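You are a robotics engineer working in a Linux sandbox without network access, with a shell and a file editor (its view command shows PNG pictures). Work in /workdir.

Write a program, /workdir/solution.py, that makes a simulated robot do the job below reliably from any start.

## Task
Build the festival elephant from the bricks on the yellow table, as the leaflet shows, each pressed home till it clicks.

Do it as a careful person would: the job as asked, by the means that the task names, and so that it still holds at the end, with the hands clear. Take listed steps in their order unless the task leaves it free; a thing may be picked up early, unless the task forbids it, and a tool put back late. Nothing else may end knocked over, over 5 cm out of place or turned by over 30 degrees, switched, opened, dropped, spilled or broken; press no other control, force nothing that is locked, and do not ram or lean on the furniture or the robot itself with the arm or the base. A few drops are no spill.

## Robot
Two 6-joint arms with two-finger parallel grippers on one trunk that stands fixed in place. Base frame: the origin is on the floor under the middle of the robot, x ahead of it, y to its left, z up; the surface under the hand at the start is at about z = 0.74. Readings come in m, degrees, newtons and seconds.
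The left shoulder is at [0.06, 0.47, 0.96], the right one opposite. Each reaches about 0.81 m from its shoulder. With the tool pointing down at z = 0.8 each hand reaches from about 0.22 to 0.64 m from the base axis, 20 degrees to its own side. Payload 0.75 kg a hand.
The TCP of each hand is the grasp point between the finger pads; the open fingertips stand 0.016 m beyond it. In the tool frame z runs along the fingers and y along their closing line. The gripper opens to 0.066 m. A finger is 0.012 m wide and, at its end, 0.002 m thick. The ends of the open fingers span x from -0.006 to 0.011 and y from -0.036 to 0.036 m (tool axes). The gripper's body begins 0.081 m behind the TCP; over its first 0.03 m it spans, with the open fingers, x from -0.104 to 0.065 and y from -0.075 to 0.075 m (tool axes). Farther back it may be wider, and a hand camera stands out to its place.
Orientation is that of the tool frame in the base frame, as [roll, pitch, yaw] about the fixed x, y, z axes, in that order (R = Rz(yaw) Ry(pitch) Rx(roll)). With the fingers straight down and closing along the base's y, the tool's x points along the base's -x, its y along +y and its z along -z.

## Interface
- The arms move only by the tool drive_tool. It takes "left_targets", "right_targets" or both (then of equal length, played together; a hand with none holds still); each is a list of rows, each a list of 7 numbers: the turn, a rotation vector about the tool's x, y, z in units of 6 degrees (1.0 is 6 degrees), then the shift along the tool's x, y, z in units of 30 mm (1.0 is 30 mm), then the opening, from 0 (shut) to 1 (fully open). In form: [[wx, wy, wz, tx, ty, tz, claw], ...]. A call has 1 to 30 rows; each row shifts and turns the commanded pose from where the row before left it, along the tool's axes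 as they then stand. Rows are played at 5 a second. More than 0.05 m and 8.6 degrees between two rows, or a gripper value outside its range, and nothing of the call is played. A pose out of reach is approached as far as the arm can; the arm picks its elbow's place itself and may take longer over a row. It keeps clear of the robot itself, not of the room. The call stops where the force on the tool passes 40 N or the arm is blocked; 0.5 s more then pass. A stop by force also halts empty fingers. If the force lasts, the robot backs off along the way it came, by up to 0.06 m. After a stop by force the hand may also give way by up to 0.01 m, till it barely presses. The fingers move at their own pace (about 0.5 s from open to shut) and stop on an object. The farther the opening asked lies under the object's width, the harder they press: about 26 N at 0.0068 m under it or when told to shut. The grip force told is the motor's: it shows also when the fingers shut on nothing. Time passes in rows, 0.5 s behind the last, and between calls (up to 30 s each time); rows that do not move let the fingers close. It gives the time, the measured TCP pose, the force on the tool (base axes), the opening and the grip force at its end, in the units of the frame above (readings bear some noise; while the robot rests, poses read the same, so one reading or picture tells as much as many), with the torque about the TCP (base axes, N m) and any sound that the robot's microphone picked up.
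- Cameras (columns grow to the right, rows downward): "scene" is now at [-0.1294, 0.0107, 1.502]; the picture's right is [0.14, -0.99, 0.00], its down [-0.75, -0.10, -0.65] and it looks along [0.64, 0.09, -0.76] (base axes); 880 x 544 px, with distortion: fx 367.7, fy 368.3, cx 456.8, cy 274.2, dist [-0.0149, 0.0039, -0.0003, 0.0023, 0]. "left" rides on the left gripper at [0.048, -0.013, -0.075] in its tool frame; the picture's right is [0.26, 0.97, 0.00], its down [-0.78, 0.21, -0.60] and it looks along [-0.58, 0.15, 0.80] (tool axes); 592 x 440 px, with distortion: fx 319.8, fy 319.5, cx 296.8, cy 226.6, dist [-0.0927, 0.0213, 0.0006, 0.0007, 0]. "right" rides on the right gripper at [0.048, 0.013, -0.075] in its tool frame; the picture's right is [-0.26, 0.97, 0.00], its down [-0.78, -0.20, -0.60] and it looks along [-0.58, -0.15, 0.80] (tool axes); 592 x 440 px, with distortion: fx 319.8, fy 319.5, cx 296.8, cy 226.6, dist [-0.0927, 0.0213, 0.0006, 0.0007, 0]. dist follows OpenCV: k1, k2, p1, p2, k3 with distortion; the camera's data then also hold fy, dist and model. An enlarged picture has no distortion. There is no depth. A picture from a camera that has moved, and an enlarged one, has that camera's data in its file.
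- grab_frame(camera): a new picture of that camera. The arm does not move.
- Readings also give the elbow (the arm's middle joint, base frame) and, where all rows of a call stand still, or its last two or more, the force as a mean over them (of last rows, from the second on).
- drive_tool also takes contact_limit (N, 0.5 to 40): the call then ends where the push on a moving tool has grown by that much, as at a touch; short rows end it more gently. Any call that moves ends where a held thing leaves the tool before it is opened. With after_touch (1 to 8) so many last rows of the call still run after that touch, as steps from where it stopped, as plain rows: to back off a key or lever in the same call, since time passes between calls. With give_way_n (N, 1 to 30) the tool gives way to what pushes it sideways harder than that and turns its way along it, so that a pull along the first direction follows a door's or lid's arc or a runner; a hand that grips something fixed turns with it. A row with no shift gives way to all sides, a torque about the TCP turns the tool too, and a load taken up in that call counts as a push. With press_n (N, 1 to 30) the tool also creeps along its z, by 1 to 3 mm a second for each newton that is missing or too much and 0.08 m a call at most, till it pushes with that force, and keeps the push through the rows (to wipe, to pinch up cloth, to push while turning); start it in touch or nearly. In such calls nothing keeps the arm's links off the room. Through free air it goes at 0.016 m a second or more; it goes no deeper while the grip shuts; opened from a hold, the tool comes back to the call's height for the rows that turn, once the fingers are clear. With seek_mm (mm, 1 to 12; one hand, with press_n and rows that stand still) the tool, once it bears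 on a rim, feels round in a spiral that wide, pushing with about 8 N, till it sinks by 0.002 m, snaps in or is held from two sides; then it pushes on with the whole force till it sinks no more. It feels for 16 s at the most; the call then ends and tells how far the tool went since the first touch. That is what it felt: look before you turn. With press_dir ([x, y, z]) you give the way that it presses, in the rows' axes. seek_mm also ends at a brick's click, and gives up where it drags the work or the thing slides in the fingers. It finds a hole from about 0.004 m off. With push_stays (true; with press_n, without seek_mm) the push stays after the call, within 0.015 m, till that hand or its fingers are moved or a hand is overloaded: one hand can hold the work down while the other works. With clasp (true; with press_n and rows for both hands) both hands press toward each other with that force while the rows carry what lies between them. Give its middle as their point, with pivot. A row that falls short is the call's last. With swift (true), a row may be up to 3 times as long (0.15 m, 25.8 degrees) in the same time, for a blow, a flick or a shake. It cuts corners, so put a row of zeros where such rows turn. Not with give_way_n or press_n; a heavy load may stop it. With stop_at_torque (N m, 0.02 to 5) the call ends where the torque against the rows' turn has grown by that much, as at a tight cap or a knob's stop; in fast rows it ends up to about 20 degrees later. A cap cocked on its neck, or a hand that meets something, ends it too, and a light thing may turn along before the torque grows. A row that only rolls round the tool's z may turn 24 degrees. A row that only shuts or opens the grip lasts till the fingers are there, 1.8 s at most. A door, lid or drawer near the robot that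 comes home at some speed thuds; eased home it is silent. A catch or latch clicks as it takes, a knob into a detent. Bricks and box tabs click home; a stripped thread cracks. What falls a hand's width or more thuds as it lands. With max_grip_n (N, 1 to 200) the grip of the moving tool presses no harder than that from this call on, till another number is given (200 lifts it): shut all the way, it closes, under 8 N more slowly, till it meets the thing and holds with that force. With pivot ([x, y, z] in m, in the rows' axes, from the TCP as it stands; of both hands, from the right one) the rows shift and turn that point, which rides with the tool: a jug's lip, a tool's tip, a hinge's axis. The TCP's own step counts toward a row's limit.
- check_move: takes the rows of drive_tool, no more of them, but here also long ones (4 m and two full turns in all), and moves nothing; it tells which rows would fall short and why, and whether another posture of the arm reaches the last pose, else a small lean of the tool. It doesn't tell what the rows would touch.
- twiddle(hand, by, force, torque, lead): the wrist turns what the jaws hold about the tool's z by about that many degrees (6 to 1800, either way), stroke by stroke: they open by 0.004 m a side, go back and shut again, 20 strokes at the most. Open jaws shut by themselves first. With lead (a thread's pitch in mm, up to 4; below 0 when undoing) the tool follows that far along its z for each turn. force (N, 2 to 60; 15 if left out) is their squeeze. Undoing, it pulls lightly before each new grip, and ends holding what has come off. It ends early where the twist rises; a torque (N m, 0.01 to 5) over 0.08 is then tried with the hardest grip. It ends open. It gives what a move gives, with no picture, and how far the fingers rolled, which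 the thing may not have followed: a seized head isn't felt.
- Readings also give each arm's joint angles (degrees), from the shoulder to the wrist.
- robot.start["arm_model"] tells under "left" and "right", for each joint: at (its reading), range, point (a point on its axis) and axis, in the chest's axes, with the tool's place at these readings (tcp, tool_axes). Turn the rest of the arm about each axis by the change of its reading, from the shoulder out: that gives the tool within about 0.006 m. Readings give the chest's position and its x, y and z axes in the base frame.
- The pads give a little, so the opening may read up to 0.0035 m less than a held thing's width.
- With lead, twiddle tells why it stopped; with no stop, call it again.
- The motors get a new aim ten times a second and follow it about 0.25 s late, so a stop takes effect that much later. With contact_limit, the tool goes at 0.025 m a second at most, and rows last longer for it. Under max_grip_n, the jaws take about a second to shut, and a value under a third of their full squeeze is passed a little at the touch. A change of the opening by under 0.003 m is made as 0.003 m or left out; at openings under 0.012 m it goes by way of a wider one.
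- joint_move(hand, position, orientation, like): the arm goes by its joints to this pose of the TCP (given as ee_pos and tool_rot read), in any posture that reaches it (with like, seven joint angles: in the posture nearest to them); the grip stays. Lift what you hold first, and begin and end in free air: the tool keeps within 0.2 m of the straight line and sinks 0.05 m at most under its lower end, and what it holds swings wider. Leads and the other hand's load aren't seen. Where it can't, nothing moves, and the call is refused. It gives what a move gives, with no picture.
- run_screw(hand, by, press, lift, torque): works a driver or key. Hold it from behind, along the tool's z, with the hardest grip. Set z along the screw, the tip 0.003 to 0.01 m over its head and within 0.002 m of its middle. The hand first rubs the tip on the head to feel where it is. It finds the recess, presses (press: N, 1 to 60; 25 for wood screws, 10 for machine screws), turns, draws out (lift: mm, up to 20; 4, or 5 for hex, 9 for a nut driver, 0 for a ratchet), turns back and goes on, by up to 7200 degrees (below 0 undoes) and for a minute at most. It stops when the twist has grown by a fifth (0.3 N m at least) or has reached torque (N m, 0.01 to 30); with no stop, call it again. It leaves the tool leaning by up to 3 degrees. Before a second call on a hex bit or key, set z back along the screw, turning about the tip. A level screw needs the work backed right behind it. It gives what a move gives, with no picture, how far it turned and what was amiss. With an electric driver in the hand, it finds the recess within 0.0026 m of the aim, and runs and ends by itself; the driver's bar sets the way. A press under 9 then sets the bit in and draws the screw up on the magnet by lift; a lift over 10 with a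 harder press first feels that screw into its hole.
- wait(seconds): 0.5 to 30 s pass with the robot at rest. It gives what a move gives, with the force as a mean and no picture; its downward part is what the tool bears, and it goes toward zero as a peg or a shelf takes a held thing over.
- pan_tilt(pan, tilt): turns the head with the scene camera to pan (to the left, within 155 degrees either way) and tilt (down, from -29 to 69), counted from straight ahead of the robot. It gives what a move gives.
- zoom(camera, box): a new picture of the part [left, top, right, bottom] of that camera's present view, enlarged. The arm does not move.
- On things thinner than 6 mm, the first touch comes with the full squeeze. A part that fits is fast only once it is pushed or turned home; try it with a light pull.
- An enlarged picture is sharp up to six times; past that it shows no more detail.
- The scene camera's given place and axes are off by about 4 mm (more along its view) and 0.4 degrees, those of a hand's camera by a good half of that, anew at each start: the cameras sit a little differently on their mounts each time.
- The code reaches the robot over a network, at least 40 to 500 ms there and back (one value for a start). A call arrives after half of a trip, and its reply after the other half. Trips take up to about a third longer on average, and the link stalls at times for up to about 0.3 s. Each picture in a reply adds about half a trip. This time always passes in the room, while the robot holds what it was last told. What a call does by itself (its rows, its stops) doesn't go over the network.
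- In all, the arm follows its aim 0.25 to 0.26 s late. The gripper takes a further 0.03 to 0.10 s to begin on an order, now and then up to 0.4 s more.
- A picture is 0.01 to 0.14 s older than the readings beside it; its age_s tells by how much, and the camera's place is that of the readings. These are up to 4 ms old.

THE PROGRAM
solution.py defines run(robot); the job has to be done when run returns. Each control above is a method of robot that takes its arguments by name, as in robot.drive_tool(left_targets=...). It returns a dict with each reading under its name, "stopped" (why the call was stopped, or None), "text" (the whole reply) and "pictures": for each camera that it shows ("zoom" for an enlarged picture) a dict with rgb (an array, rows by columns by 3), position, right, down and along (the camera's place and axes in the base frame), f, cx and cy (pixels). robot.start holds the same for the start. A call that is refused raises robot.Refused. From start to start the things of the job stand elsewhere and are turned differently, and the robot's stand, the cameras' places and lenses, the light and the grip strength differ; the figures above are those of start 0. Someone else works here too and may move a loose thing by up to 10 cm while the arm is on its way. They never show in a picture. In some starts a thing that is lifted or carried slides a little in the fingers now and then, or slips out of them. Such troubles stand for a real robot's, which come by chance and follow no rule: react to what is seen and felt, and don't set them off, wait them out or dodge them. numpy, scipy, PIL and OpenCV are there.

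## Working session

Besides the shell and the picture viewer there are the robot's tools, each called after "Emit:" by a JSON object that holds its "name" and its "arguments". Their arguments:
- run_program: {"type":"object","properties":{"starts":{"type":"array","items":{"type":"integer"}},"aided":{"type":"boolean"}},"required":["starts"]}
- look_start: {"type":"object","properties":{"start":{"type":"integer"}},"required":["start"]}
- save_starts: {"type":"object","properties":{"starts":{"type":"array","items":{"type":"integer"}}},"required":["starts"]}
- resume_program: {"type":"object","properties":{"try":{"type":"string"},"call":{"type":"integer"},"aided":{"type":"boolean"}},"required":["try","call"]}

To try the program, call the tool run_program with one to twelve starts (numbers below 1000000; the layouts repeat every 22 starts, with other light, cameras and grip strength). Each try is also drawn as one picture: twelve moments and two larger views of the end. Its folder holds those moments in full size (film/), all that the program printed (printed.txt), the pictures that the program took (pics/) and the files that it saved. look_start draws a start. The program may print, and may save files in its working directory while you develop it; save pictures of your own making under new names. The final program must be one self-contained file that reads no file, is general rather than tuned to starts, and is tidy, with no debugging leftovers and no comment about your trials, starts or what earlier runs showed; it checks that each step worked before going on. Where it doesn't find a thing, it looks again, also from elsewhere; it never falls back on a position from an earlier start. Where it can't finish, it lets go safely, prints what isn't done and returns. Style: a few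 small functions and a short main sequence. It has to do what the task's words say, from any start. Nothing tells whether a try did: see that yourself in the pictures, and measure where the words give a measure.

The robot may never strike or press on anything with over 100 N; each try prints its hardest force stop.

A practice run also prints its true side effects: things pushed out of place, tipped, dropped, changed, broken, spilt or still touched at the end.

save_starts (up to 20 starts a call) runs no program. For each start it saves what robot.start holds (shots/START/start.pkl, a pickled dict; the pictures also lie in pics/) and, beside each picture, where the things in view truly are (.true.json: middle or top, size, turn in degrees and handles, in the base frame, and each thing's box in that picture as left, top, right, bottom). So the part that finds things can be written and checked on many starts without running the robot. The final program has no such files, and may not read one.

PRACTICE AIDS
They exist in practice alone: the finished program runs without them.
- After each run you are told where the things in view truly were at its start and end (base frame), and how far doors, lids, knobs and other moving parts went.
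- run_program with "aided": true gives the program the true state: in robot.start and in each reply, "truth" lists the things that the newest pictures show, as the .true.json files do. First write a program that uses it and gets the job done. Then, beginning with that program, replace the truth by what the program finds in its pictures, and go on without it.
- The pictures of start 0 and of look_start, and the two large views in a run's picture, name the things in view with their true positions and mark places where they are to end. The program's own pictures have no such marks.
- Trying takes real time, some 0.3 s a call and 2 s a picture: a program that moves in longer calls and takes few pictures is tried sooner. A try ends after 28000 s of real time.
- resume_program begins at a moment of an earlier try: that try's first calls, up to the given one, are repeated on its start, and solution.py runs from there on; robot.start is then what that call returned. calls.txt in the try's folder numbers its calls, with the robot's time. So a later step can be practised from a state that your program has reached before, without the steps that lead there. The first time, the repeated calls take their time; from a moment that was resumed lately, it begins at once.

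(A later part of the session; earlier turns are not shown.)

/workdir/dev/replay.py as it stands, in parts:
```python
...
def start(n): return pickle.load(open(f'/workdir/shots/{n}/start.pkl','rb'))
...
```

```bash
cd /workdir && sed -n 850,1000p solution.py
```

```text
def clearance(tool, width, solids):
    """How far the hand stays from the solids, less an allowance for its wobble. Its body has to keep off the table."""
    fingers, body = hand_points(width)
    P = np.vstack([fingers, body])
    if carry(tool, body)[:, 2].min() < TABLE + 0.01:
        return -0.01
    return (solids.distance(carry(tool, P)) - 0.06 * norm(P, axis=1)).min()


class Arm:
    """One arm. The robot reads and is commanded by the chain of its motors; the true chain is learned from pictures."""

    def __init__(self, robot, hand):
        self.robot, self.hand, self.motors, self.chain = robot, hand, Chain(robot.start, hand), Chain(robot.start, hand)
        self.opening, self.lag = OPEN, LAG.copy()
        self.click = np.inf  # the tool's height at the last click, unless something has popped off since
        usual = self.motors.joints(flat(0.42, self.motors.shoulder[1] / 2, 0.8) @ DOWN)
        self.equations = [np.c_[np.diag(1 / np.radians([3, 2, 2, 6, 3, 3])), np.zeros((6, 4))],
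                          np.c_[self.motors.jacobian(usual)[3:], np.eye(3), np.zeros(3)] / 0.008]
        self.read(robot.start)
        self.aim, self.mount = self.q, inv(self.pose) @ camera(robot.start['pictures'][hand])

    def read(self, reply):
        h = self.hand
        told = frame(reply[h + '_ee_pos'], Rot.from_euler('xyz', reply[h + '_tool_rot'], degrees=True).as_matrix())
        self.q = self.motors.joints(told, np.array(reply[h + '_joint angles'])[JOINTS])
        self.width, self.force = reply[h + '_width'], np.array(reply[h + '_force'])
        heard = str(reply.get('heard'))
        self.click = np.inf if 'pop' in heard else self.pose[2, 3] if 'click' in heard else self.click
        if reply['stopped']:
            self.aim = self.q
            raise Setback(f"the {h} hand was stopped: {reply['stopped']}")

    @property
    def pose(self):
        return self.chain.forward(self.q)

    def calibrate(self, seen, known, doubt):
        """Learn from where a thing is seen and where it is known to be; returns the seen pose, corrected.

        The thing may have been moved, so a wide gap is only believed when it shows again after a new survey."""
        if norm((seen - known)[:3, 3]) > 0.013 + 0.008 * doubt:
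            raise Setback('a thing seems to have moved')
        J, relative = self.chain.jacobian(self.q), inv(self.pose) @ seen
        A = np.c_[np.r_[J[:3], J[3:] + np.cross(J[:3].T, (seen - self.pose)[:3, 3]).T], np.eye(6)[:, 3:]]
        self.equations.append(np.c_[A, gap(seen, known) + A @ self.chain.bias] / NOISE[:, None])
        E = np.vstack(self.equations)
        weight = np.ones(len(E))
        for _ in range(6):
            self.chain.bias = np.linalg.solve(E[:, :9].T * weight @ E[:, :9], E[:, :9].T * weight @ E[:, 9])
            weight[9:] = 1 / (1 + (E[9:, :9] @ self.chain.bias - E[9:, 9]) ** 2 / 4)
        return self.pose @ relative

    def drive(self, rows, **how):
        rows = [[float(v) for v in row] + [float(self.opening / OPEN)] for row in rows]
        self.read(self.robot.drive_tool(**{self.hand + '_targets': rows}, **how))

    def command(self, q):
        q = np.clip(q, *(self.motors.range + (0.5, -0.5)).T)
        T = self.motors.forward(q)
        reply = self.robot.joint_move(hand=self.hand, position=T[:3, 3].tolist(), like=np.insert(q, 2, 0).tolist(),
                                      orientation=Rot.from_matrix(T[:3, :3]).as_euler('xyz', degrees=True).tolist())
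        self.aim = q
        self.read(reply)

    def step(self, goal, gain=0.0):
        """A short move to these joint angles. Each joint is led by its lag, which is learned with this gain."""
        moves, way = abs(goal - self.q) > 0.04, (goal > self.q).astype(int)
        self.command(np.where(moves, goal - self.lag[way, SIX], self.aim))
        self.lag[way, SIX] += gain * moves * np.clip(self.q - goal, -0.7, 0.7)

    def move(self, T):
        self.step(self.chain.joints(T, self.q))

    def approach(self, T, back, gain):
        """Come to the pose from one that is shifted by back, with every joint turning, which repeats most closely."""
        goal = self.chain.joints(T, self.q)
        off = self.chain.joints(frame(back) @ T, goal) - goal
        off = np.where(abs(off) > 0.02, np.sign(off), -1) * np.maximum(abs(off), (0.35, 0.4, 0.4, 0.5, 0.4, 0.5))
        self.command(goal + off - self.lag[(off > 0).astype(int), SIX])
        self.step(goal, gain)

    def path(self, a, b):
        """Joint angles from a to b, bent so that the tool's height changes evenly."""
        A, B = self.chain.forward(a), self.chain.forward(b)
        n = int(max(apart(A, B)[0] / 0.025, abs(b - a).max() / 6, apart(A, B)[1] / 6, (A - B)[2, 3] / 0.013)) + 1
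        for t in np.arange(1, n + 1) / n:
            q = a + t * (b - a)
            T = self.chain.forward(q)
            yield self.chain.joints(raised(T, A[2, 3] + t * (B - A)[2, 3] - T[2, 3]), q)

    def glide(self, *poses):
        """A long move through these poses."""
        rows, q, aim = [], self.q, self.aim
        for T in poses:
            for goal in self.path(q, self.chain.joints(T)):
                ahead = np.where(abs(goal - q) > 0.04, goal - LAG[(goal > q).astype(int), SIX], aim)
                shift, angle = apart(self.motors.forward(aim), self.motors.forward(ahead))
                n = int(max(shift / 0.046, angle / 8)) + 1
                steps = [self.motors.forward(aim + (ahead - aim) * i / n) for i in range(n + 1)]
                rows += [twist(inv(A) @ B) / np.repeat([np.radians(6), 0.03], 3) for A, B in zip(steps, steps[1:])]
                q, aim = goal, ahead
        for i in range(0, len(rows), 30):
            self.drive(rows[i:i + 30])
        self.aim = aim

    def cross(self, T, height):
        """Rise to this height of the tool, go over to the pose and come down on it."""
        self.glide(*[raised(P, max(0, height - P[2, 3])) for P in (self.pose, T)], T)

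    def push(self, most, high=np.inf, low=TABLE):
        """Press down harder and harder, up to the most force, and yield after each rise.

        It ends early at a click with the tool under high, and when it sinks under low, as the grip slides."""
        lead = -self.chain.jacobian(self.q)[5] / STIFFNESS
        rest = np.where([0, 1, 1, 0, 0, 0], self.q - LAG[1], self.aim)
        for force in range(7, 62, 6):
            self.command(rest + lead * force)
            if self.click < high or self.force[2] > (most if self.pose[2, 3] > low else 22):
                break
            yield force
        self.command(self.q - LAG.mean(0))

    def listen(self):
        self.read(self.robot.wait(seconds=1))

    def grip(self, opening):
        self.opening = min(opening, OPEN)
        self.drive([np.zeros(6)] * 2)

    def let_go(self, width):
        """Open a little and back off before opening wider. Fingertips that jam between studs come free as they close."""
        self.grip(width + 0.002)
        self.move(backed(self.pose, 0.008))
        for _ in range(4):
            self.grip(width + SPARE)
            if self.width > self.opening - 0.006:
                break
            self.grip(width + 0.0005)

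    def park(self):
        q = self.chain.joints(flat(0.30, self.chain.shoulder[1], 1.05) @ DOWN)
        if abs(q - self.q).max() > 5:
            if self.pose[2, 3] < 0.92:
                self.glide(raised(self.pose, 0.94 - self.pose[2, 3]))
            self.command(q)

    def look(self):
        pic = self.robot.grab_frame(camera=self.hand)['pictures'][self.hand]
```

```bash
cd /workdir && sed -n 1180,1460p solution.py
```

```text
            if (end[0] > 0.24 and all(clearance(frame(shift * t) @ T, opening, solids) > 0 for t in (0.5, 1))
                    and arm.chain.reaches(frame(shift) @ T, bend=7 if table.doubt else 15)):
                lack = max(0, span(arm, end) - 0.56) + max(0, 0.05 - spacing[cell(end)]) / 2
                work = 50 * lack + 8 * length + 2.5 * len(table.bricks_on(lane, brick))
                ways.append((cost + work, Tug(arm, hold, opening, shut, shift), lane))
    return min(ways, key=lambda way: way[0])[1:] if ways else None


# ---------------------------------------------------------------- handling

HOVER = 0.0068  # of a brick's underside over its seat, just clear of the studs
SEATED = 0.0037  # below this height the studs have entered it
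HOME = 0.0025  # a click that is heard above this height comes from another brick


def sight(table, arm, model, guess, reach, verify=False):
    """The pose of a thing near the guess, as the hand's camera sees it. With verify, look-alikes are ruled out."""
    view, part = arm.look(), model.main
    view.blockers += [] if model is table.stage else table.walls(table.plate)
    fit = locate(view, model, guess, reach)
    if verify and (other := rival(view, part, fit.pose, table.needed(), 0.6)).lead > 6:
        table.proven.append(Brick(other.part, guess @ other.offset))
        raise Setback(f'the {other.part.name} was not made out rightly from afar')
    if fit.quality < (0.55 if model.upright else 0.35):
        raise Setback(f'the {part.name} is not where it was seen')
    return fit.pose


def view_from(table, arm, model, pose, T):
    """Bring the empty hand down from above to about the pose T, and find the thing that the survey saw at this pose."""
    T, safe = arm.chain.within(T @ turn(0, max(0, -15 - tilt_of(T)), 0), 0.565), table.summit(0.06)
    arm.command(arm.chain.joints(raised(T, max(0.0, safe - T[2, 3]))))
    if T[2, 3] < safe - 0.003:
        arm.glide(T)
    seen = sight(table, arm, model, pose, 0.035, verify=not table.over_plate(pose[:3, 3]))
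    return arm.calibrate(seen, pose, table.doubt)


class Load:
    """A brick that is picked up, and how it sits in the fingers."""

    def __init__(self, table, brick, grasp):
        self.table, self.arm, self.part, self.grasp = table, grasp.arm, brick.part, grasp
        arm, hold, model = grasp.arm, grasp.hold, brick.part.model
        B = view_from(table, arm, model, brick.pose, backed(brick.pose @ hold, 0.07))
        arm.opening = grasp.width + SPARE
        arm.glide(backed(B @ hold, 0.032))
        B = self.straddle(arm.calibrate(sight(table, arm, model, B, 0.02), brick.pose, table.doubt))
        arm.grip(0)
        if abs(arm.width - grasp.width + 0.001) > 0.004:
            raise Setback(f'the fingers missed the {self.part.name}')
        self.held, self.origin = inv(arm.pose) @ B, brick.pose
        self.held[1, 3] = np.clip(self.held[1, 3], -0.0015, 0.0015)  # the fingers centre it

    def straddle(self, B):
        """Bring the open fingers down round the brick at B; returns its pose as last seen."""
        arm, hold, lead = self.arm, self.grasp.hold, np.array([0, 0, -0.0012])
        for _ in range(5):
            off = twist(inv(B @ hold) @ arm.pose)[3:]
            if (abs(off + (0, 0, 0.0006)) < (0.0025, 0.003, 0.0023)).all():
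                break
            if off[2] > -0.006:
                lead = np.clip(lead - 0.7 * off, -0.004, 0.004)
            elif abs(off[1]) > 0.004:
                arm.move(backed(B @ hold, 0.028))
            arm.move(B @ hold @ frame(lead))
            B = sight(self.table, arm, self.part.model, B, 0.02)
        return B

    def find(self, view):
        """Measure the brick in the fingers, where it may have slid."""
        if not self.holds():
            raise Setback(f'the {self.part.name} slipped out')
        guess, model = self.arm.pose @ self.held, self.part.model
        fit = track(view, model, guess, 0.004, NEAR)
        if fit.quality < 0.66:
            tips = self.arm.pose @ flat(0, 0, 0.012)
            slid = [tips @ turn(0, a, 0) @ flat(0, 0, z) @ inv(tips) @ guess for a in range(-24, 25, 8) for z in (0, 0.004)]
            fit = best([fit] + [track(view, model, T, 0.01, 2 * NEAR, 1, 0.001) for T in slid])
        if fit.quality < 0.5:
            raise Setback(f'the {self.part.name} cannot be made out in the fingers')
        self.held = inv(self.arm.pose) @ fit.pose
        view.blockers.append(hull(carry(fit.pose, self.part.envelope * 1.06)))

    def holds(self):
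        return self.arm.opening == 0 and self.arm.width > self.grasp.width - 0.006

    def carry_over(self, B):
        """Bring the brick to this pose, as low as what lies on the way allows."""
        T = B @ inv(self.held)
        track = np.array([self.arm.chain.forward(q)[:2, 3] for q in self.arm.path(self.arm.q, self.arm.chain.joints(T))])
        passes = norm(track - self.table.plate[:2, 3], axis=1).min() < 0.2
        hang = max(P[2, 3] - carry(P @ self.held, self.part.envelope)[:, 2].min() for P in (T, self.arm.pose))
        self.arm.cross(T, (self.table.summit(0.02) if passes else TABLE + 0.044) + hang)

    def lay(self, place):
        arm = self.arm
        self.carry_over(raised(place, 0.025))
        if self.part.model.upright:
            self.find(arm.look())
        T = place @ inv(self.held)
        arm.move(raised(T, 0.006))
        arm.move(raised(T, -0.003))
        self.release()

    def release(self):
        self.arm.let_go(self.grasp.width)
        self.arm.glide(backed(self.arm.pose, 0.035))
        self.arm.grip(OPEN)


class Fitting:
    """Sets a held brick on its seat and presses it in."""

    def __init__(self, load, step, seat):
        self.load, self.arm, self.seat, self.aside = load, load.arm, seat, step.away * 0.007
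        self.stage, self.plate, self.quality = load.table.stage, load.table.plate, 1.0
        self.found_seated = apart(load.origin, self.plate @ seat)[0] < 0.008
        self.arm.click, self.down = np.inf, TABLE  # down: the tool's height with the brick home

    def tool(self, lift, aside=0.0, shift=(0, 0)):
        return self.plate @ flat(aside + shift[0], shift[1], lift) @ self.seat @ inv(self.load.held)

    def look(self, *guesses):
        """Measure the brick and the plate in one picture; returns the offsets."""
        view = self.arm.look()
        self.load.find(view)
        fit = best(track(view, self.stage, T, 0.005, LOOSE) for T in (self.plate, *guesses))
        if fit.quality < self.quality - 0.04:
            fit = best([fit, locate(view, self.stage, self.plate, 0.025)])
        shift, angle = apart(fit.pose @ self.seat, self.plate @ self.seat)
        if fit.quality < 0.56 or (shift > 0.009 or angle > 3) and not guesses:
            raise Setback('the plate is not where it was seen')
        self.quality, self.plate = fit
        return self.offsets()

    def offsets(self):
        """How far the brick's studs are from their places, along the plate's axes."""
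        studs = self.load.part.studs * (1, 1, 0)
        return carry(inv(self.plate) @ self.arm.pose @ self.load.held, studs) - carry(self.seat, studs)

    def height(self):
        return self.offsets()[:, 2].mean()

    def entered(self):
        """Whether the studs have entered the brick."""
        miss, slant = norm(self.offsets()[:, :2], axis=1).max(), apart(self.tool(0), self.arm.pose)[1]
        return self.height() <= SEATED and slant < 4 and miss < (0.002 if self.height() < 0.003 else 0.0008)

    def line_up(self, shift):
        """Hover right over the studs; tells whether that was reached, or the brick is found to stick on them."""
        for k in range(6):
            back, plate = self.plate[:3, 0] * self.aside + (0, 0, 0.008), self.plate
            self.arm.approach(self.tool(HOVER, 0, shift), back, 0.9 if k == 0 else 0.6)
            off = self.look()
            if self.entered():  # the plate may hang on it
                self.plate = raised(self.plate, min(0, ((plate - self.plate) @ self.seat)[2, 3]))
                return True
            miss = norm(off[:, :2] - shift, axis=1).max()
            if miss < 0.0005 + 0.00008 * k and off[:, 2].min() > 0.0048 and self.height() < 0.0085:
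                return True
        return False

    def on_studs(self, force):
        """Whether the pushed brick stands on the studs. A picture would swallow a click, so it has to be at rest first."""
        if self.height() > 0.002:
            self.arm.listen()
        if self.height() <= 0.002 or self.clicked():
            return False
        miss = norm(self.look()[:, :2], axis=1).max()
        return not self.entered() and (force > 10 or miss > 0.0008)

    def press(self):
        """Lower the brick and push; tells whether it went on its seat. If not, it is lifted off again."""
        self.arm.move(raised(self.arm.pose, min(0, 0.002 - self.height())))
        self.down = self.arm.pose[2, 3] - self.height()
        with suppress(Setback):
            if any(map(self.on_studs, self.arm.push(30, self.down + HOME, self.down - 0.0015))):
                self.arm.move(raised(self.arm.pose, 0.01))
                return False
        return True

    def clicked(self):
        return self.arm.click < self.down + HOME

    def set_on(self):
        """Bring the brick on its seat and press it in, as far as the grip bears that."""
        if self.found_seated:
            self.look()
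            self.found_seated = self.entered()
        if not self.found_seated:
            self.load.carry_over(raised(self.plate @ self.seat, 0.05))
            self.look()
            self.arm.move(self.tool(0.017, self.aside))
            self.look()
        for k in range(10):
            if apart(self.load.grasp.hold @ self.load.held, np.eye(4))[1] > 12 or self.load.held[2, 3] > 0.031:
                raise Setback(f'the {self.load.part.name} has slid too far in the fingers')
            shift = 0.0005 * (k > 1) * np.array([np.cos(2.4 * k), np.sin(2.4 * k)])
            if (self.entered() or self.line_up(shift)) and self.press():
                return
        raise Setback(f'the {self.load.part.name} does not go on its studs')

    def check_seat(self, height):
        """See that the brick, which has been let go, sits on its seat and at most this high."""
        view, part = self.arm.look(), self.load.part
        fit = track(view, part.model, self.plate @ self.seat, 0.005, 2 * NEAR)
        view.blockers.append(hull(carry(fit.pose, part.envelope * 1.06)))
        self.plate = track(view, self.stage, self.plate, 0.005, LOOSE).pose
        off = (inv(self.plate @ self.seat) @ fit.pose)[:3, 3]
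        if fit.quality < 0.55 or norm(off[:2]) > 0.004 or off[2] > height:
            raise Setback(f'the {part.name} is not on its seat')

    def thumb(self):
        """Press the brick home with the fingertips on its studs, which bear more than the grip."""
        arm, part, self.arm.click = self.arm, self.load.part, np.inf
        for dx in (0, PITCH, -PITCH) if part.half[0] > 0.02 else (0, 0):
            self.check_seat(STUD)
            T = self.plate @ self.seat @ frame(part.studs.mean(0) + (dx, 0, 0.018), self.load.grasp.hold[:3, :3])
            arm.grip(0.014)
            arm.move(raised(T, 0.012))
            arm.move(T)
            with suppress(Setback):
                list(arm.push(35))
            arm.move(raised(T, 0.03))
            arm.grip(OPEN)
            if arm.click < np.inf:
                return
        self.check_seat(HOME)
        print(f'No click was heard from the {part.name}, but it is down on its seat and was pressed as hard as is safe.')


def put_on(table, step, brick, grasp, seat):
    load = Load(table, brick, grasp)
    fitting = Fitting(load, step, seat)
    try:
        fitting.set_on()
    except Setback:
        if fitting.found_seated or load.arm.click < np.inf:
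            load.release()
        elif load.holds():
            load.lay(load.origin)
        raise
    load.release()
    if not fitting.clicked():
        fitting.thumb()


def check_plate(table, arm):
    """Look along the plate with the empty hand, to see that it is still in its place."""
    options = [frame((*table.plate[:2, 3], max(table.summit(0.06), 0.84))) @ turn(0, 0, bearing(table.plate[:, 0]) + yaw)
               @ DOWN @ flat(0.05, 0, 0) for yaw in (0, 180)]
    if apart(view_from(table, arm, table.stage, table.plate, arm.chain.easiest(options)), table.plate)[0] > 0.008:
        raise Setback('the plate has moved')


def draw(table, model, pose, tug):
    """Set the fingertips on a thing, or round it, and draw it along the table."""
    arm, hold = tug.arm, tug.hold
    pose = view_from(table, arm, model, pose, raised(backed(pose @ hold, 0.06), 0.025))
    T, arm.opening = pose @ hold, tug.opening
    arm.glide(raised(T, 0.035))
    arm.move(raised(T, 0.008))
    arm.move(T)
    if tug.shut:
        arm.grip(0)
    arm.glide(*[frame(tug.shift * t) @ T for t in np.linspace(0, 1, int(norm(tug.shift) / 0.03) + 2)[1:]])
    arm.grip(tug.opening)
    arm.glide(raised(arm.pose, 0.05))
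    arm.grip(OPEN)


# ---------------------------------------------------------------- the job

def relay(table, brick, arms, builder, merit, avoid=False):
    """Lay the brick on a place of merit; tells whether a way was found."""
    way = relay_way(table, brick, arms, builder, merit, avoid)
    if way:
        Load(table, brick, way[0]).lay(way[1])
    return bool(way)
```

```bash
cd /workdir && sed -n 385,430p runs/069_start3320/calls.txt | cut -c1-220; echo; sed -n 735,770p runs/069_start2202/calls.txt | cut -c1-220
```

```text
385 447.1 s grab_frame
386 448.4 s joint_move
387 449.4 s joint_move
388 449.7 s grab_frame
389 451.0 s joint_move
390 452.0 s joint_move
391 452.2 s grab_frame
392 453.5 s joint_move
393 454.5 s joint_move
394 456.2 s wait
395 456.5 s grab_frame
396 457.8 s joint_move
397 459.6 s wait
398 459.8 s grab_frame
399 461.1 s joint_move
400 462.9 s wait
401 463.2 s grab_frame
402 464.4 s joint_move
403 466.2 s wait
404 466.4 s grab_frame
405 467.8 s joint_move
406 468.9 s joint_move
407 469.9 s joint_move
408 470.2 s grab_frame
409 471.4 s joint_move
410 472.5 s joint_move
411 472.8 s grab_frame
412 474.0 s joint_move
413 475.0 s joint_move
414 476.0 s joint_move
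415 477.0 s joint_move
416 478.8 s drive_tool
417 479.8 s joint_move
418 481.2 s drive_tool
419 482.4 s drive_tool
420 483.7 s drive_tool
421 484.0 s grab_frame
422 485.9 s drive_tool
423 487.0 s joint_move
424 488.0 s joint_move
425 489.0 s joint_move
426 490.0 s joint_move
427 491.0 s joint_move
428 492.0 s joint_move
429 493.0 s joint_move
430 494.1 s joint_move

735 686.8 s grab_frame
736 687.9 s joint_move
737 688.8 s joint_move
738 690.4 s wait
739 690.5 s grab_frame
740 691.7 s joint_move
741 692.5 s joint_move
742 693.4 s joint_move
743 693.5 s grab_frame
744 694.7 s joint_move
745 695.6 s joint_move
746 695.7 s grab_frame
747 696.9 s joint_move
748 697.7 s joint_move
749 699.3 s wait
750 699.4 s grab_frame
751 700.6 s joint_move
752 701.4 s joint_move
753 702.4 s drive_tool
754 703.3 s joint_move
755 704.5 s drive_tool
756 705.5 s drive_tool
757 706.7 s drive_tool
758 706.8 s grab_frame
759 708.4 s drive_tool
760 709.3 s joint_move
761 710.1 s joint_move
762 710.9 s joint_move
763 711.8 s joint_move
764 712.6 s joint_move
765 713.4 s joint_move
766 714.2 s joint_move
767 715.0 s joint_move
768 715.8 s joint_move
769 716.7 s joint_move
770 717.6 s joint_move
```

```bash
cd /workdir && cat > solution.py <<'EOF'
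def run(robot):
    print('resumed:', robot.start.get('time'), robot.start.get('heard'))
    for i in range(4):
        r = robot.wait(seconds=0.5)
        print(r['time'], r.get('heard'), r['left_ee_pos'], r['right_ee_pos'], r['left_force'], r['right_force'])
EOF
sed -n 716,736p runs/069_start2202/calls.txt
```

```text
716 667.3 s joint_move
717 667.4 s grab_frame
718 670.0 s joint_move
719 671.4 s drive_tool
720 671.5 s grab_frame
721 672.9 s drive_tool
722 673.0 s grab_frame
723 674.1 s joint_move
724 674.2 s grab_frame
725 675.6 s drive_tool
726 680.1 s drive_tool
727 680.3 s grab_frame
728 682.5 s joint_move
729 682.6 s grab_frame
730 683.8 s joint_move
731 684.6 s joint_move
732 684.7 s grab_frame
733 685.8 s joint_move
734 686.7 s joint_move
735 686.8 s grab_frame
736 687.9 s joint_move
```

Emit:
{"name": "resume_program", "arguments": {"try": "069_start2202", "call": 749}}

```text
start 2202: the program ran to its end; ended at 704 s after 4 calls; force stops 0; side effects: elephant is still touched; picture: runs/070_start2202/film.png
truly, at the start (base frame, m): green base plate middle [0.439, -0.247, 0.745], turned -105.0 degrees; grey two-by-two brick middle [0.599, 0.141, 0.752], turned 63.0 degrees; grey two-by-two brick middle [0.577, -0.164, 0.752], turned -54.0 degrees; grey two-by-six brick middle [0.474, 0.311, 0.752], turned 111.0 degrees; grey two-by-two sloped brick middle [0.569, 0.246, 0.752], turned -70.0 degrees; grey one-by-two brick middle [0.359, 0.421, 0.752], turned -140.0 degrees; red two-by-four brick middle [0.497, -0.056, 0.752], turned -106.0 degrees; grey two-by-four brick middle [0.474, 0.073, 0.752], turned -173.0 degrees; pink two-by-four brick middle [0.347, 0.184, 0.752], turned -22.0 degrees; grey two-by-two sloped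 brick middle [0.389, 0.022, 0.752], turned -11.0 degrees; blue two-by-two brick middle [0.624, 0.255, 0.752], turned 79.0 degrees; orange round brick middle [0.548, 0.055, 0.752], turned -28.0 degrees
truly, at the end (base frame, m): green base plate middle [0.434, -0.248, 0.745], turned -106.0 degrees; grey two-by-two brick middle [0.438, -0.233, 0.758], turned 74.0 degrees; grey two-by-two brick middle [0.421, -0.294, 0.758], turned -16.0 degrees; grey two-by-six brick middle [0.43, -0.263, 0.777], turned 74.0 degrees; grey two-by-two sloped brick middle [0.447, -0.202, 0.816], turned 74.0 degrees; grey one-by-two brick middle [0.449, -0.194, 0.777], turned 164.0 degrees; red two-by-four brick middle [0.425, -0.279, 0.796], turned -106.0 degrees; grey two-by-four brick middle [0.443, -0.217, 0.797], turned 74.0 degrees; pink two-by-four brick middle [0.438, -0.233, 0.816], turned 164.0 degrees; grey two-by-two sloped brick middle [0.451, -0.186, 0.758], turned 74.0 degrees; blue two-by-two brick middle [0.425, -0.279, 0.818], turned 74.0 degrees; orange round brick middle [0.548, 0.055, 0.752], turned -28.0 degrees
resumed: 699.3 None
700.4 None [0.2992, 0.4743, 1.0397] [0.4249, -0.2768, 0.8362] [2.8, 0.1, 1.0] [-0.5, -0.2, 8.9]
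701.5 pop [0.2991, 0.4743, 1.0397] [0.4249, -0.2768, 0.8362] [2.7, -0.1, 0.4] [0.2, -1.5, 10.8]
702.6 None [0.2991, 0.4743, 1.0397] [0.4249, -0.2768, 0.8362] [2.7, -0.6, 1.6] [0.3, -0.2, 10.4]
703.7 None [0.2991, 0.4743, 1.0397] [0.4249, -0.2768, 0.8362] [2.4, 0.0, 0.7] [0.0, -0.5, 9.1]
```

```bash
cd /workdir && cp solution.py dev/probe_listen.py && cp keep/solution_final_a.py solution.py && md5sum solution.py && ls runs | tail -3 && ls runs/069_start2202 runs/070_start2202 && sed -n 747,815p runs/069_start2202/calls.txt | awk '{printf "%s:%s:%s ", $1,$2,substr($4,1,4)}'; echo; ls runs/069_start2202/pics | tail -70 | tr '\n' ' '; cat build.sh
```

```text
ed23c5d33d4a6d43f9b052a2422e596a  solution.py
069_start2221
069_start3320
070_start2202
runs/069_start2202:
calls.txt
film
film.png
pics
printed.txt
solution.py

runs/070_start2202:
calls.txt
film
film.png
printed.txt
solution.py
747:696.9:join 748:697.7:join 749:699.3:wait 750:699.4:grab 751:700.6:join 752:701.4:join 753:702.4:driv 754:703.3:join 755:704.5:driv 756:705.5:driv 757:706.7:driv 758:706.8:grab 759:708.4:driv 760:709.3:join 761:710.1:join 762:710.9:join 763:711.8:join 764:712.6:join 765:713.4:join 766:714.2:join 767:715.0:join 768:715.8:join 769:716.7:join 770:717.6:join 771:719.0:driv 772:719.1:grab 773:720.8:driv 774:721.7:join 775:722.5:join 776:723.4:join 777:724.2:join 778:725.0:join 779:725.8:join 780:726.6:join 781:727.5:join 782:728.3:join 783:729.2:join 784:730.1:join 785:731.8:driv 786:731.9:grab 787:733.4:driv 788:734.9:join 789:735.0:grab 790:735.2:zoom 791:735.4:zoom 792:735.5:zoom 793:735.7:zoom 794:735.9:zoom 795:736.1:zoom 796:736.2:zoom 797:736.4:zoom 798:739.8:join 799:741.2:driv 800:741.4:grab 801:743.2:driv 802:743.3:grab 803:744.5:join 804:744.5:grab 805:745.9:driv 806:750.5:driv 807:750.6:grab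 808:751.5:join 809:752.5:join 810:753.5:driv 811:754.4:join 812:755.6:driv 813:756.6:driv 814:757.6:driv 815:759.5:driv 
837_zoom.json 837_zoom.png 838_zoom.json 838_zoom.png 839_zoom.json 839_zoom.png 842_left.json 842_left.png 844_left.json 844_left.png 846_left.json 846_left.png 849_left.json 849_left.png 859_scene.json 859_scene.png 860_zoom.json 860_zoom.png 861_zoom.json 861_zoom.png 862_zoom.json 862_zoom.png 863_zoom.json 863_zoom.png 864_zoom.json 864_zoom.png 865_zoom.json 865_zoom.png 866_zoom.json 866_zoom.png 867_zoom.json 867_zoom.png 869_right.json 869_right.png 872_right.json 872_right.png 874_right.json 874_right.png 876_right.json 876_right.png 878_right.json 878_right.png 880_right.json 880_right.png 883_right.json 883_right.png 885_right.json 885_right.png 888_right.json 888_right.png 892_right.json 892_right.png 902_scene.json 902_scene.png 903_zoom.json 903_zoom.png 904_zoom.json 904_zoom.png 905_zoom.json 905_zoom.png 906_zoom.json 906_zoom.png 907_zoom.json 907_zoom.png 908_zoom.json 908_zoom.png 909_zoom.json 909_zoom.png 910_zoom.json 910_zoom.png #!/bin/bash
cd /workdir/dev
if [ "$1" = final ]; then cat head.py see.py survey.py arms.py plan.py act.py | grep -v '#DBG$' > ../solution.py
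else cat head.py dbg2.py see.py survey.py arms.py plan.py act.py $1 > ../solution.py; fi
python -c "import ast;ast.parse(open('/workdir/solution.py').read())"
```

```bash
cd /workdir && cat > dev/probe_listen.py <<'EOF'
def run(robot):
    r = robot.start
    print('resumed:', r.get('time'), r.get('heard'), r.get('left_ee_pos'), r.get('right_ee_pos'), r.get('left_force'), r.get('right_force'))
    print([l for l in r['text'].splitlines() if 'hear' in l or 'click' in l or 'pop' in l])
    for i in range(2):
        r = robot.wait(seconds=0.5)
        print(r['time'], r.get('heard'), r['left_ee_pos'], r['right_ee_pos'], r['left_force'], r['right_force'])
EOF
cp dev/probe_listen.py solution.py
```

```text
(no output)
```

Emit:
{"name": "resume_program", "arguments": {"try": "069_start2202", "call": 751}}

```text
start 2202: the program ran to its end; ended at 703 s after 2 calls; force stops 0; side effects: elephant is still touched; picture: runs/071_start2202/film.png
truly, at the start (base frame, m): green base plate middle [0.439, -0.247, 0.745], turned -105.0 degrees; grey two-by-two brick middle [0.599, 0.141, 0.752], turned 63.0 degrees; grey two-by-two brick middle [0.577, -0.164, 0.752], turned -54.0 degrees; grey two-by-six brick middle [0.474, 0.311, 0.752], turned 111.0 degrees; grey two-by-two sloped brick middle [0.569, 0.246, 0.752], turned -70.0 degrees; grey one-by-two brick middle [0.359, 0.421, 0.752], turned -140.0 degrees; red two-by-four brick middle [0.497, -0.056, 0.752], turned -106.0 degrees; grey two-by-four brick middle [0.474, 0.073, 0.752], turned -173.0 degrees; pink two-by-four brick middle [0.347, 0.184, 0.752], turned -22.0 degrees; grey two-by-two sloped brick middle [0.389, 0.022, 0.752], turned -11.0 degrees; blue two-by-two brick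 middle [0.624, 0.255, 0.752], turned 79.0 degrees; orange round brick middle [0.548, 0.055, 0.752], turned -28.0 degrees
truly, at the end (base frame, m): green base plate middle [0.434, -0.248, 0.745], turned -106.0 degrees; grey two-by-two brick middle [0.438, -0.233, 0.758], turned 74.0 degrees; grey two-by-two brick middle [0.421, -0.294, 0.758], turned -16.0 degrees; grey two-by-six brick middle [0.43, -0.263, 0.777], turned 74.0 degrees; grey two-by-two sloped brick middle [0.447, -0.202, 0.816], turned 74.0 degrees; grey one-by-two brick middle [0.449, -0.194, 0.777], turned 164.0 degrees; red two-by-four brick middle [0.425, -0.279, 0.796], turned -106.0 degrees; grey two-by-four brick middle [0.443, -0.217, 0.797], turned 74.0 degrees; pink two-by-four brick middle [0.438, -0.233, 0.816], turned 164.0 degrees; grey two-by-two sloped brick middle [0.451, -0.186, 0.758], turned 74.0 degrees; blue two-by-two brick middle [0.425, -0.279, 0.816], turned 74.0 degrees; orange round brick middle [0.548, 0.055, 0.752], turned -28.0 degrees
resumed: 700.6 click [0.2991, 0.4743, 1.0397] [0.4247, -0.2768, 0.8336] [1.8, 0.1, 0.1] [3.1, 0.6, 15.4]
['heard: click']
701.7 pop [0.2991, 0.4743, 1.0397] [0.4247, -0.2768, 0.8336] [1.7, -0.5, 0.9] [2.6, 1.0, 14.1]
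702.8 None [0.2991, 0.4743, 1.0397] [0.4247, -0.2768, 0.8336] [2.5, 0.1, 1.0] [2.0, 1.5, 15.2]
```

```bash
cd /workdir && cp keep/solution_final_a.py solution.py
```

```text
(no output)
```

```bash
cd /workdir && cat dev/dbg2.py | head -60; ls runs | cut -d_ -f1 | uniq -c | tail -14; grep -h -o -i "heard[^|]*" runs/06[0-8]_*/printed.txt | cut -c1-60 | sort | uniq -c | sort -rn | head -30
```

```text
import pickle, time
np.set_printoptions(precision=3, suppress=True, linewidth=200)
T0=time.time(); CALLS=[0]
EXTRA=False
def log(*a):
    with open('log.txt','a') as f: print('[%d %ds]'%(CALLS[0],time.time()-T0),*a,file=f)
def tw(T):
    v=twist(T); return '(%s | %s)'%(' '.join('%.1f'%x for x in v[3:]*1000),' '.join('%.1f'%x for x in np.degrees(v[:3])))
class Spy:
    def __init__(self,r): self._r=r; self.start=r.start; self.Refused=r.Refused
    def __getattr__(self,n):
        f=getattr(self._r,n)
        def g(**k):
            CALLS[0]+=1; r=f(**k)
            if r.get('heard'): log('HEARD',r['heard'])
            return r
        return g
def gapT(A,B): return untwist(gap(A,B))
DUMPS=[0]
def dump(kind,view,guess,what):
    DUMPS[0]+=1
    if DUMPS[0]<12: pickle.dump((dict(view.__dict__),guess,what),open('dump_%d_%s.pkl'%(CALLS[0],kind),'wb'))
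     12 057
      1 058
     12 059
      1 061
      1 062
      1 063
      1 064
      1 065
      1 066
      8 067
     12 068
     12 069
      1 070
      1 071
      1 heard from the grey 2x4, but it is down on its seat and was 
      1 heard from the grey 2x2, but it is down on its seat and was 
```

```bash
cd /workdir && grep -n -i "pop" runs/06[0-8]_*/printed.txt | cut -c1-230 | head -60
```

```text
(no output)
```

```bash
cd /workdir && grep -h -o "HEARD.*" runs/0[456]*_*/log.txt | sort | uniq -c | sort -rn | head -30; grep -n "HEARD.*pop" runs/0[56]*_*/log.txt | cut -c1-200 | wc -l; for f in runs/06[78]_*/log.txt; do grep -H -B3 -A3 "HEARD.*pop" $f | cut -c1-200; done | head -150
```

```text
    659 HEARD click
     16 HEARD thud
      7 HEARD pop
      1 HEARD pop, click
      1 HEARD click, click
7
runs/068_start20/log.txt-[491 633s] press 7 [ 1.1 -0.7  9.9] 4.9
runs/068_start20/log.txt-[493 637s]   q 0.85 0.84 (0.1 0.6 3.6 | 0.9 0.1 -0.1) H (0.1 -1.5 -0.5 | 0.6 0.1 0.1) F [1.5 0.1 9.5]
runs/068_start20/log.txt-[494 639s] press 13 [ 0.6 -0.5 19.4] 4.7
runs/068_start20/log.txt:[495 642s] HEARD pop
runs/068_start20/log.txt-[496 643s]   q 0.84 0.84 (0.1 0.6 3.1 | 1.0 0.3 -0.1) H (0.1 -1.5 -0.5 | 0.6 0.1 0.1) F [ 1.  -0.3 19.1]
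runs/068_start20/log.txt-[497 645s] press 19 [ 1.6 -0.9 20.4] 4.6
runs/068_start20/log.txt-[499 648s]   q 0.84 0.83 (0.1 0.6 3.1 | 1.0 0.3 -0.1) H (0.1 -1.5 -0.5 | 0.6 0.1 0.1) F [ 3.3 -1.6 19. ]
runs/068_start2207/log.txt-[529 733s] press 31 [ 5.9 -3.  25.8] 0.5
runs/068_start2207/log.txt-[530 734s] HEARD click
runs/068_start2207/log.txt-[530 734s] press 37 [ 6.9 -4.8 29.4] -0.2
runs/068_start2207/log.txt:[532 738s] HEARD pop
runs/068_start2207/log.txt-[533 739s] HEARD click
runs/068_start2207/log.txt-[536 741s] THUMB grey 2x4
runs/068_start2207/log.txt-[537 742s] seat 0.88 (0.4 0.1 0.9 | 0.2 0.5 -0.3)
```

```bash
cd /workdir && for f in $(grep -l "HEARD.*pop" runs/0*_*/log.txt); do echo "=== $f"; grep -B7 -A5 "HEARD.*pop" $f | cut -c1-130; done | head -260
```

```text
=== runs/039_start14/log.txt
[486 1725s] off (-0.2 -1.0 -32.9 | -1.1 0.0 -0.0)
[488 1726s] sight grey 1x2 0.81 (-0.5 -0.6 -0.4 | 0.1 -0.0 -0.2)
[488 1726s] off (-0.0 -1.3 -2.0 | 0.0 0.1 -0.5)
[491 1728s] sight grey 1x2 0.8 (-0.5 -0.3 -0.4 | -2.3 0.6 0.2)
[491 1728s] off (0.3 -0.8 -0.1 | 0.4 -2.3 0.0)
[492 1729s] gripped 0.0304 (-0.5 9.7 -1.7 | -1.4 0.5 0.6)
[494 1735s] plate 0.22 (-7.4 -6.6 -0.6 | 0.2 3.0 0.5)
[498 1742s] HEARD pop
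[498 1742s] laid (1.1 -0.1 0.8 | 0.0 0.1 0.2) [ 0.  -2.7  5.5]
[502 1744s] !! the plate is not where it was seen 
[516 1764s] SURVEY 4 plate q 0.83 [ 0.425 -0.267] 6 [] unknown [array([0.557, 0.024])]
[518 1771s] sight green plate 0.84 (-0.7 0.7 0.5 | -0.0 -0.4 0.0)
[518 1771s]   bias [-0.3  0.1 -1.   1.9 -1.4 -1.4] [ -6.5 -15.7   0.3]
=== runs/040_start88/log.txt
[442 513s] press 19 [ 0.2 -0.7 20.6]
[443 514s] press 25 [ 0.3 -1.7 25.6]
[444 514s] press 31 [ 2.5 -3.9 26.1]
[445 515s] press 37 [ 4.9 -5.1 28.4]
[446 516s] press 43 [ 6.  -6.8 29.2]
[447 517s] press 49 [ 5.4 -7.3 30. ]
[448 518s] press 55 [ 5.8 -7.4 33.9]
[450 520s] HEARD pop
[451 528s] plate 0.52 (-1.0 -1.4 10.2 | -0.7 0.2 -0.2)
[455 535s] laid (-0.4 -1.5 -3.5 | 0.3 -0.1 0.3) [-3.9  5.5 20.9]
[459 538s] !! the plate is not where it was seen 
[473 555s] SURVEY 4 plate q 0.84 [0.34  0.221] 6 [] unknown []
[475 570s] sight green plate 0.74 (-1.6 1.0 -0.4 | -0.1 0.1 0.0)
=== runs/051_start290/log.txt
[319 554s]   q 0.78 0.80 (-0.2 -3.1 50.5 | 0.1 -0.7 0.0) H (-1.3 -1.3 -1.5 | 0.4 -0.7 0.3) F [-2.7  0.8  0.6]
[321 557s]   q 0.76 0.82 (0.2 -0.6 17.5 | 0.2 -0.1 0.0) H (-1.4 -1.3 -1.5 | 0.5 -0.6 0.4) F [ 0.1 -0.6  1.6]
[324 560s]   q 0.81 0.84 (0.3 -0.0 6.9 | -0.7 -0.2 0.2) H (-1.4 -1.5 -1.5 | -0.0 -0.6 0.5) F [0.5 0.  0.3]
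[325 561s] lowered
[326 562s] press 7 [1.6 0.1 5.7] 2.4
[327 563s] HEARD click
[327 563s] press 13 [ 2.  -0.5 12.8] 1.1
[329 565s] HEARD pop
[343 580s] SURVEY 5 plate q 0.81 [0.396 0.275] 5 [] unknown []
[343 581s] RELAY red 2x4 [ 0.516 -0.079] roll 0 right t-10 [0.33  0.004]
[346 585s] sight red 2x4 0.88 (-1.0 0.6 -0.0 | -0.3 -0.1 -0.2)
[348 586s] sight red 2x4 0.84 (0.0 -0.0 0.5 | -0.0 0.0 0.0)
[348 586s] off (-0.3 0.3 -31.9 | 0.1 0.2 -0.0)
=== runs/053_start445/log.txt
[740 1342s] off (-0.1 -0.0 0.4 | -0.1 0.1 -0.2)
[741 1343s] gripped 0.0306 (3.2 -1.4 0.7 | 0.2 -0.3 0.2)
[743 1354s] first (2.0 2.3 0.7 | 0.2 0.1 -0.0)
[743 1354s]   q 0.75 0.81 (0.1 2.0 51.8 | -0.1 0.6 -0.1) H (0.2 0.6 0.8 | 0.2 0.5 -0.3) F [ 2.  -2.8 -0.1]
[745 1358s]   q 0.75 0.85 (-0.2 -0.2 17.3 | -0.2 0.0 0.1) H (0.3 0.6 0.8 | 0.2 0.4 -0.3) F [ 0.3 -0.3  1.1]
[748 1362s]   q 0.77 0.85 (-0.2 -0.4 6.9 | -0.0 0.0 0.2) H (0.3 0.6 0.8 | 0.2 0.4 -0.3) F [ 0.2 -0.5  0.6]
[749 1364s] lowered
[750 1366s] HEARD pop, click
[750 1366s] press 7 [ 0.7  0.5 10.5] 3.5
[751 1369s] HEARD click
[751 1369s] press 13 [ 2.1 -1.  10.5] 0.5
[767 1388s] SURVEY 11 plate q 0.86 [0.356 0.208] 0 [] unknown []
[767 1388s] FINAL [0.9, 0.4, 0.45, 0.41, 0.0, 0.0, 0.73, 0.31, 0.88, 0.78, 0.5, 0.73]
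=== runs/053_start449/log.txt
[292 607s] first (-3.4 0.5 -0.3 | 0.2 0.4 0.1)
[292 607s]   q 0.73 0.79 (-1.4 -1.4 51.1 | -1.1 0.1 0.0) H (-0.0 3.2 -0.4 | -0.5 -0.0 0.1) F [-2.6  0.2  0. ]
[294 611s]   q 0.75 0.80 (0.7 -0.3 16.4 | 0.1 0.3 0.1) H (0.1 3.4 0.2 | -0.5 0.3 0.3) F [0.6 0.2 0.3]
[297 616s]   q 0.76 0.80 (0.2 -0.4 6.0 | -0.1 0.0 0.0) H (0.1 3.4 0.2 | -0.5 0.3 0.3) F [0.3 0.4 0.4]
[298 617s] lowered
[299 619s] HEARD click
[299 619s] press 7 [1.4 0.3 7.3] 2.0
[301 622s] HEARD pop
[304 625s] THUMB grey 1x2
[305 626s] seat 0.74 (0.2 0.0 1.6 | 0.4 1.1 -0.1)
[308 629s] HEARD click
[309 631s] press 7 [-0.5 -0.7 16.6] 67.5
[323 651s] SURVEY 5 plate q 0.82 [0.502 0.357] 6 [] unknown []
=== runs/057_start456/log.txt
[760 908s]   q 0.84 0.83 (1.2 -0.4 6.1 | 0.2 0.1 0.4) H (-0.7 0.9 1.3 | 0.2 -0.3 -0.2) F [1.2 0.3 0.5]
[763 911s]   q 0.84 0.83 (0.4 -0.2 6.4 | 0.1 0.1 -0.3) H (-0.7 0.9 1.3 | 0.2 -0.3 -0.2) F [ 1.  -0.3  0.2]
[764 912s] lowered
[765 913s] press 7 [-1.1 -0.5 10.5] 4.5
[767 918s]   q 0.84 0.83 (0.2 -0.1 3.0 | -0.1 0.1 -0.1) H (-0.6 0.9 1.3 | 0.2 -0.3 -0.3) F [ 0.6 -0.9 10.5]
[768 920s] HEARD click
[768 920s] press 13 [ 1.8  1.9 17.1] 1.8
[770 924s] HEARD pop
[773 926s] THUMB pink 2x4
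[774 927s] seat 0.88 (0.3 -0.2 0.6 | 0.5 0.0 -0.4)
[777 929s] HEARD click
[778 930s] press 7 [-1.2 -1.8 17.4] 110.5
[792 945s] SURVEY 8 plate q 0.80 [ 0.389 -0.197] 3 [] unknown []
=== runs/057_start458/log.txt
[715 991s]   q 0.82 0.82 (0.5 -0.8 5.8 | -0.3 -0.4 0.1) H (-0.7 0.5 2.1 | -0.1 -0.0 0.8) F [0.6 0.  0. ]
[718 995s]   q 0.82 0.81 (0.1 0.4 6.7 | 0.1 0.2 -0.1) H (-0.7 0.5 2.1 | -0.1 -0.0 0.8) F [0.7 0.4 1. ]
[719 996s] lowered
[720 999s] press 7 [ 1.7 -1.2  9.3] 4.7
[722 1004s]   q 0.82 0.81 (0.3 0.0 2.9 | 0.1 0.3 0.2) H (-0.7 0.5 2.1 | -0.1 -0.0 0.8) F [ 0.3 -0.9 10.9]
[723 1008s] HEARD click
[723 1008s] press 13 [ 2.4  0.1 12.8] 1.6
[725 1012s] HEARD pop
[728 1017s] THUMB pink 2x4
[729 1018s] seat 0.88 (0.4 -0.3 0.9 | 1.1 -0.1 -0.2)
[732 1020s] HEARD click
[733 1022s] press 7 [ 1.  -1.1  9.7] 108.4
[747 1038s] SURVEY 8 plate q 0.85 [0.411 0.191] 3 [] unknown []
=== runs/068_start20/log.txt
[483 626s]   q 0.86 0.83 (1.1 0.3 6.8 | 0.6 0.4 0.0) H (0.0 -1.6 -0.6 | 0.5 0.2 -0.0) F [0.4 0.5 1.1]
[486 628s]   q 0.84 0.84 (0.1 -1.0 6.0 | -0.3 -0.2 0.2) H (0.0 -1.9 -0.7 | -0.1 0.1 0.1) F [ 0.8 -0.4  0.4]
[489 631s]   q 0.84 0.84 (0.3 0.3 6.9 | 0.8 0.0 -0.3) H (0.1 -1.5 -0.5 | 0.6 0.1 0.1) F [ 0.3 -0.1  0.8]
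[490 632s] lowered
[491 633s] press 7 [ 1.1 -0.7  9.9] 4.9
[493 637s]   q 0.85 0.84 (0.1 0.6 3.6 | 0.9 0.1 -0.1) H (0.1 -1.5 -0.5 | 0.6 0.1 0.1) F [1.5 0.1 9.5]
[494 639s] press 13 [ 0.6 -0.5 19.4] 4.7
[495 642s] HEARD pop
[496 643s]   q 0.84 0.84 (0.1 0.6 3.1 | 1.0 0.3 -0.1) H (0.1 -1.5 -0.5 | 0.6 0.1 0.1) F [ 1.  -0.3 19.1]
[497 645s] press 19 [ 1.6 -0.9 20.4] 4.6
[499 648s]   q 0.84 0.83 (0.1 0.6 3.1 | 1.0 0.3 -0.1) H (0.1 -1.5 -0.5 | 0.6 0.1 0.1) F [ 3.3 -1.6 19. ]
[500 652s] HEARD click, click
[500 652s] press 25 [ 3.6 -2.4 27.3] 1.5
=== runs/068_start2207/log.txt
[525 725s]   q 0.85 0.81 (-0.1 0.1 3.2 | -0.2 0.3 -0.1) H (0.0 -1.5 -1.0 | 0.1 0.3 -0.4) F [ 1.4 -0.3  9. ]
[526 727s] press 13 [ 2.6 -0.1 13.6] 2.8
[527 729s] press 19 [ 3.  -2.1 18.3] 2.5
[528 731s] press 25 [ 3.4 -2.5 24.3] 2.1
[529 733s] press 31 [ 5.9 -3.  25.8] 0.5
[530 734s] HEARD click
[530 734s] press 37 [ 6.9 -4.8 29.4] -0.2
[532 738s] HEARD pop
[533 739s] HEARD click
[536 741s] THUMB grey 2x4
[537 742s] seat 0.88 (0.4 0.1 0.9 | 0.2 0.5 -0.3)
[541 745s] press 7 [-0.5 -0.3  9.3] 83.9
[542 747s] press 13 [ 0.6  0.2 16.9] 83.9
```

```bash
cd /workdir && cp dev/probe_listen.py solution.py
```

```text
(no output)
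```

Emit:
{"name": "resume_program", "arguments": {"try": "069_start2202", "call": 752}}

```text
start 2202: the program ran to its end; ended at 704 s after 2 calls; force stops 0; side effects: elephant is still touched; picture: runs/072_start2202/film.png
truly, at the start (base frame, m): green base plate middle [0.439, -0.247, 0.745], turned -105.0 degrees; grey two-by-two brick middle [0.599, 0.141, 0.752], turned 63.0 degrees; grey two-by-two brick middle [0.577, -0.164, 0.752], turned -54.0 degrees; grey two-by-six brick middle [0.474, 0.311, 0.752], turned 111.0 degrees; grey two-by-two sloped brick middle [0.569, 0.246, 0.752], turned -70.0 degrees; grey one-by-two brick middle [0.359, 0.421, 0.752], turned -140.0 degrees; red two-by-four brick middle [0.497, -0.056, 0.752], turned -106.0 degrees; grey two-by-four brick middle [0.474, 0.073, 0.752], turned -173.0 degrees; pink two-by-four brick middle [0.347, 0.184, 0.752], turned -22.0 degrees; grey two-by-two sloped brick middle [0.389, 0.022, 0.752], turned -11.0 degrees; blue two-by-two brick middle [0.624, 0.255, 0.752], turned 79.0 degrees; orange round brick middle [0.548, 0.055, 0.752], turned -28.0 degrees
truly, at the end (base frame, m): green base plate middle [0.435, -0.248, 0.746], turned -106.0 degrees; grey two-by-two brick middle [0.439, -0.232, 0.758], turned 74.0 degrees; grey two-by-two brick middle [0.422, -0.294, 0.758], turned -16.0 degrees; grey two-by-six brick middle [0.431, -0.263, 0.778], turned 74.0 degrees; grey two-by-two sloped brick middle [0.448, -0.202, 0.816], turned 74.0 degrees; grey one-by-two brick middle [0.45, -0.194, 0.778], turned 164.0 degrees; red two-by-four brick middle [0.426, -0.278, 0.797], turned -106.0 degrees; grey two-by-four brick middle [0.443, -0.217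, 0.797], turned 74.0 degrees; pink two-by-four brick middle [0.439, -0.232, 0.816], turned 164.0 degrees; grey two-by-two sloped brick middle [0.452, -0.186, 0.758], turned 74.0 degrees; blue two-by-two brick middle [0.426, -0.279, 0.816], turned 74.0 degrees; orange round brick middle [0.548, 0.055, 0.752], turned -28.0 degrees
resumed: 701.4 None [0.2992, 0.4743, 1.0397] [0.4243, -0.2772, 0.834] [1.8, 0.1, 0.1] [-1.2, -0.8, -0.3]
[]
702.5 pop [0.2991, 0.4743, 1.0397] [0.4252, -0.2765, 0.834] [1.7, -0.5, 0.9] [0.7, 1.4, -2.1]
703.6 None [0.2991, 0.4743, 1.0397] [0.4252, -0.2765, 0.834] [2.7, -0.1, 0.4] [1.4, 0.0, -0.3]
```

Emit:
{"name": "resume_program", "arguments": {"try": "069_start2202", "call": 753}}

```text
start 2202: the program ran to its end; ended at 705 s after 2 calls; force stops 0; side effects: none; picture: runs/073_start2202/film.png
truly, at the start (base frame, m): green base plate middle [0.439, -0.247, 0.745], turned -105.0 degrees; grey two-by-two brick middle [0.599, 0.141, 0.752], turned 63.0 degrees; grey two-by-two brick middle [0.577, -0.164, 0.752], turned -54.0 degrees; grey two-by-six brick middle [0.474, 0.311, 0.752], turned 111.0 degrees; grey two-by-two sloped brick middle [0.569, 0.246, 0.752], turned -70.0 degrees; grey one-by-two brick middle [0.359, 0.421, 0.752], turned -140.0 degrees; red two-by-four brick middle [0.497, -0.056, 0.752], turned -106.0 degrees; grey two-by-four brick middle [0.474, 0.073, 0.752], turned -173.0 degrees; pink two-by-four brick middle [0.347, 0.184, 0.752], turned -22.0 degrees; grey two-by-two sloped brick middle [0.389, 0.022, 0.752], turned -11.0 degrees; blue two-by-two brick middle [0.624, 0.255, 0.752], turned 79.0 degrees; orange round brick middle [0.548, 0.055, 0.752], turned -28.0 degrees
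truly, at the end (base frame, m): green base plate middle [0.435, -0.248, 0.745], turned -106.0 degrees; grey two-by-two brick middle [0.439, -0.232, 0.758], turned 74.0 degrees; grey two-by-two brick middle [0.422, -0.294, 0.758], turned -16.0 degrees; grey two-by-six brick middle [0.43, -0.263, 0.777], turned 74.0 degrees; grey two-by-two sloped brick middle [0.448, -0.202, 0.816], turned 74.0 degrees; grey one-by-two brick middle [0.45, -0.194, 0.777], turned 164.0 degrees; red two-by-four brick middle [0.426, -0.278, 0.796], turned -106.0 degrees; grey two-by-four brick middle [0.443, -0.217, 0.797], turned 74.0 degrees; pink two-by-four brick middle [0.439, -0.232, 0.816], turned 164.0 degrees; grey two-by-two sloped brick middle [0.452, -0.186, 0.758], turned 74.0 degrees; blue two-by-two brick middle [0.426, -0.279, 0.816], turned 74.0 degrees; orange round brick middle [0.548, 0.055, 0.752], turned -28.0 degrees
resumed: 702.4 pop [0.2991, 0.4743, 1.0397] [0.4256, -0.2771, 0.8341] [1.8, 0.1, 0.1] [0.4, 0.8, -0.1]
['heard: pop']
703.5 None [0.2991, 0.4743, 1.0397] [0.425, -0.2764, 0.8339] [2.8, 0.1, 1.0] [-0.6, 0.6, -0.2]
704.6 None [0.2991, 0.4743, 1.0397] [0.425, -0.2764, 0.8339] [1.8, -1.0, 1.4] [0.6, 1.1, -0.5]
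```

```bash
cd /workdir && cp keep/solution_final_a.py solution.py
```

```text
(no output)
```

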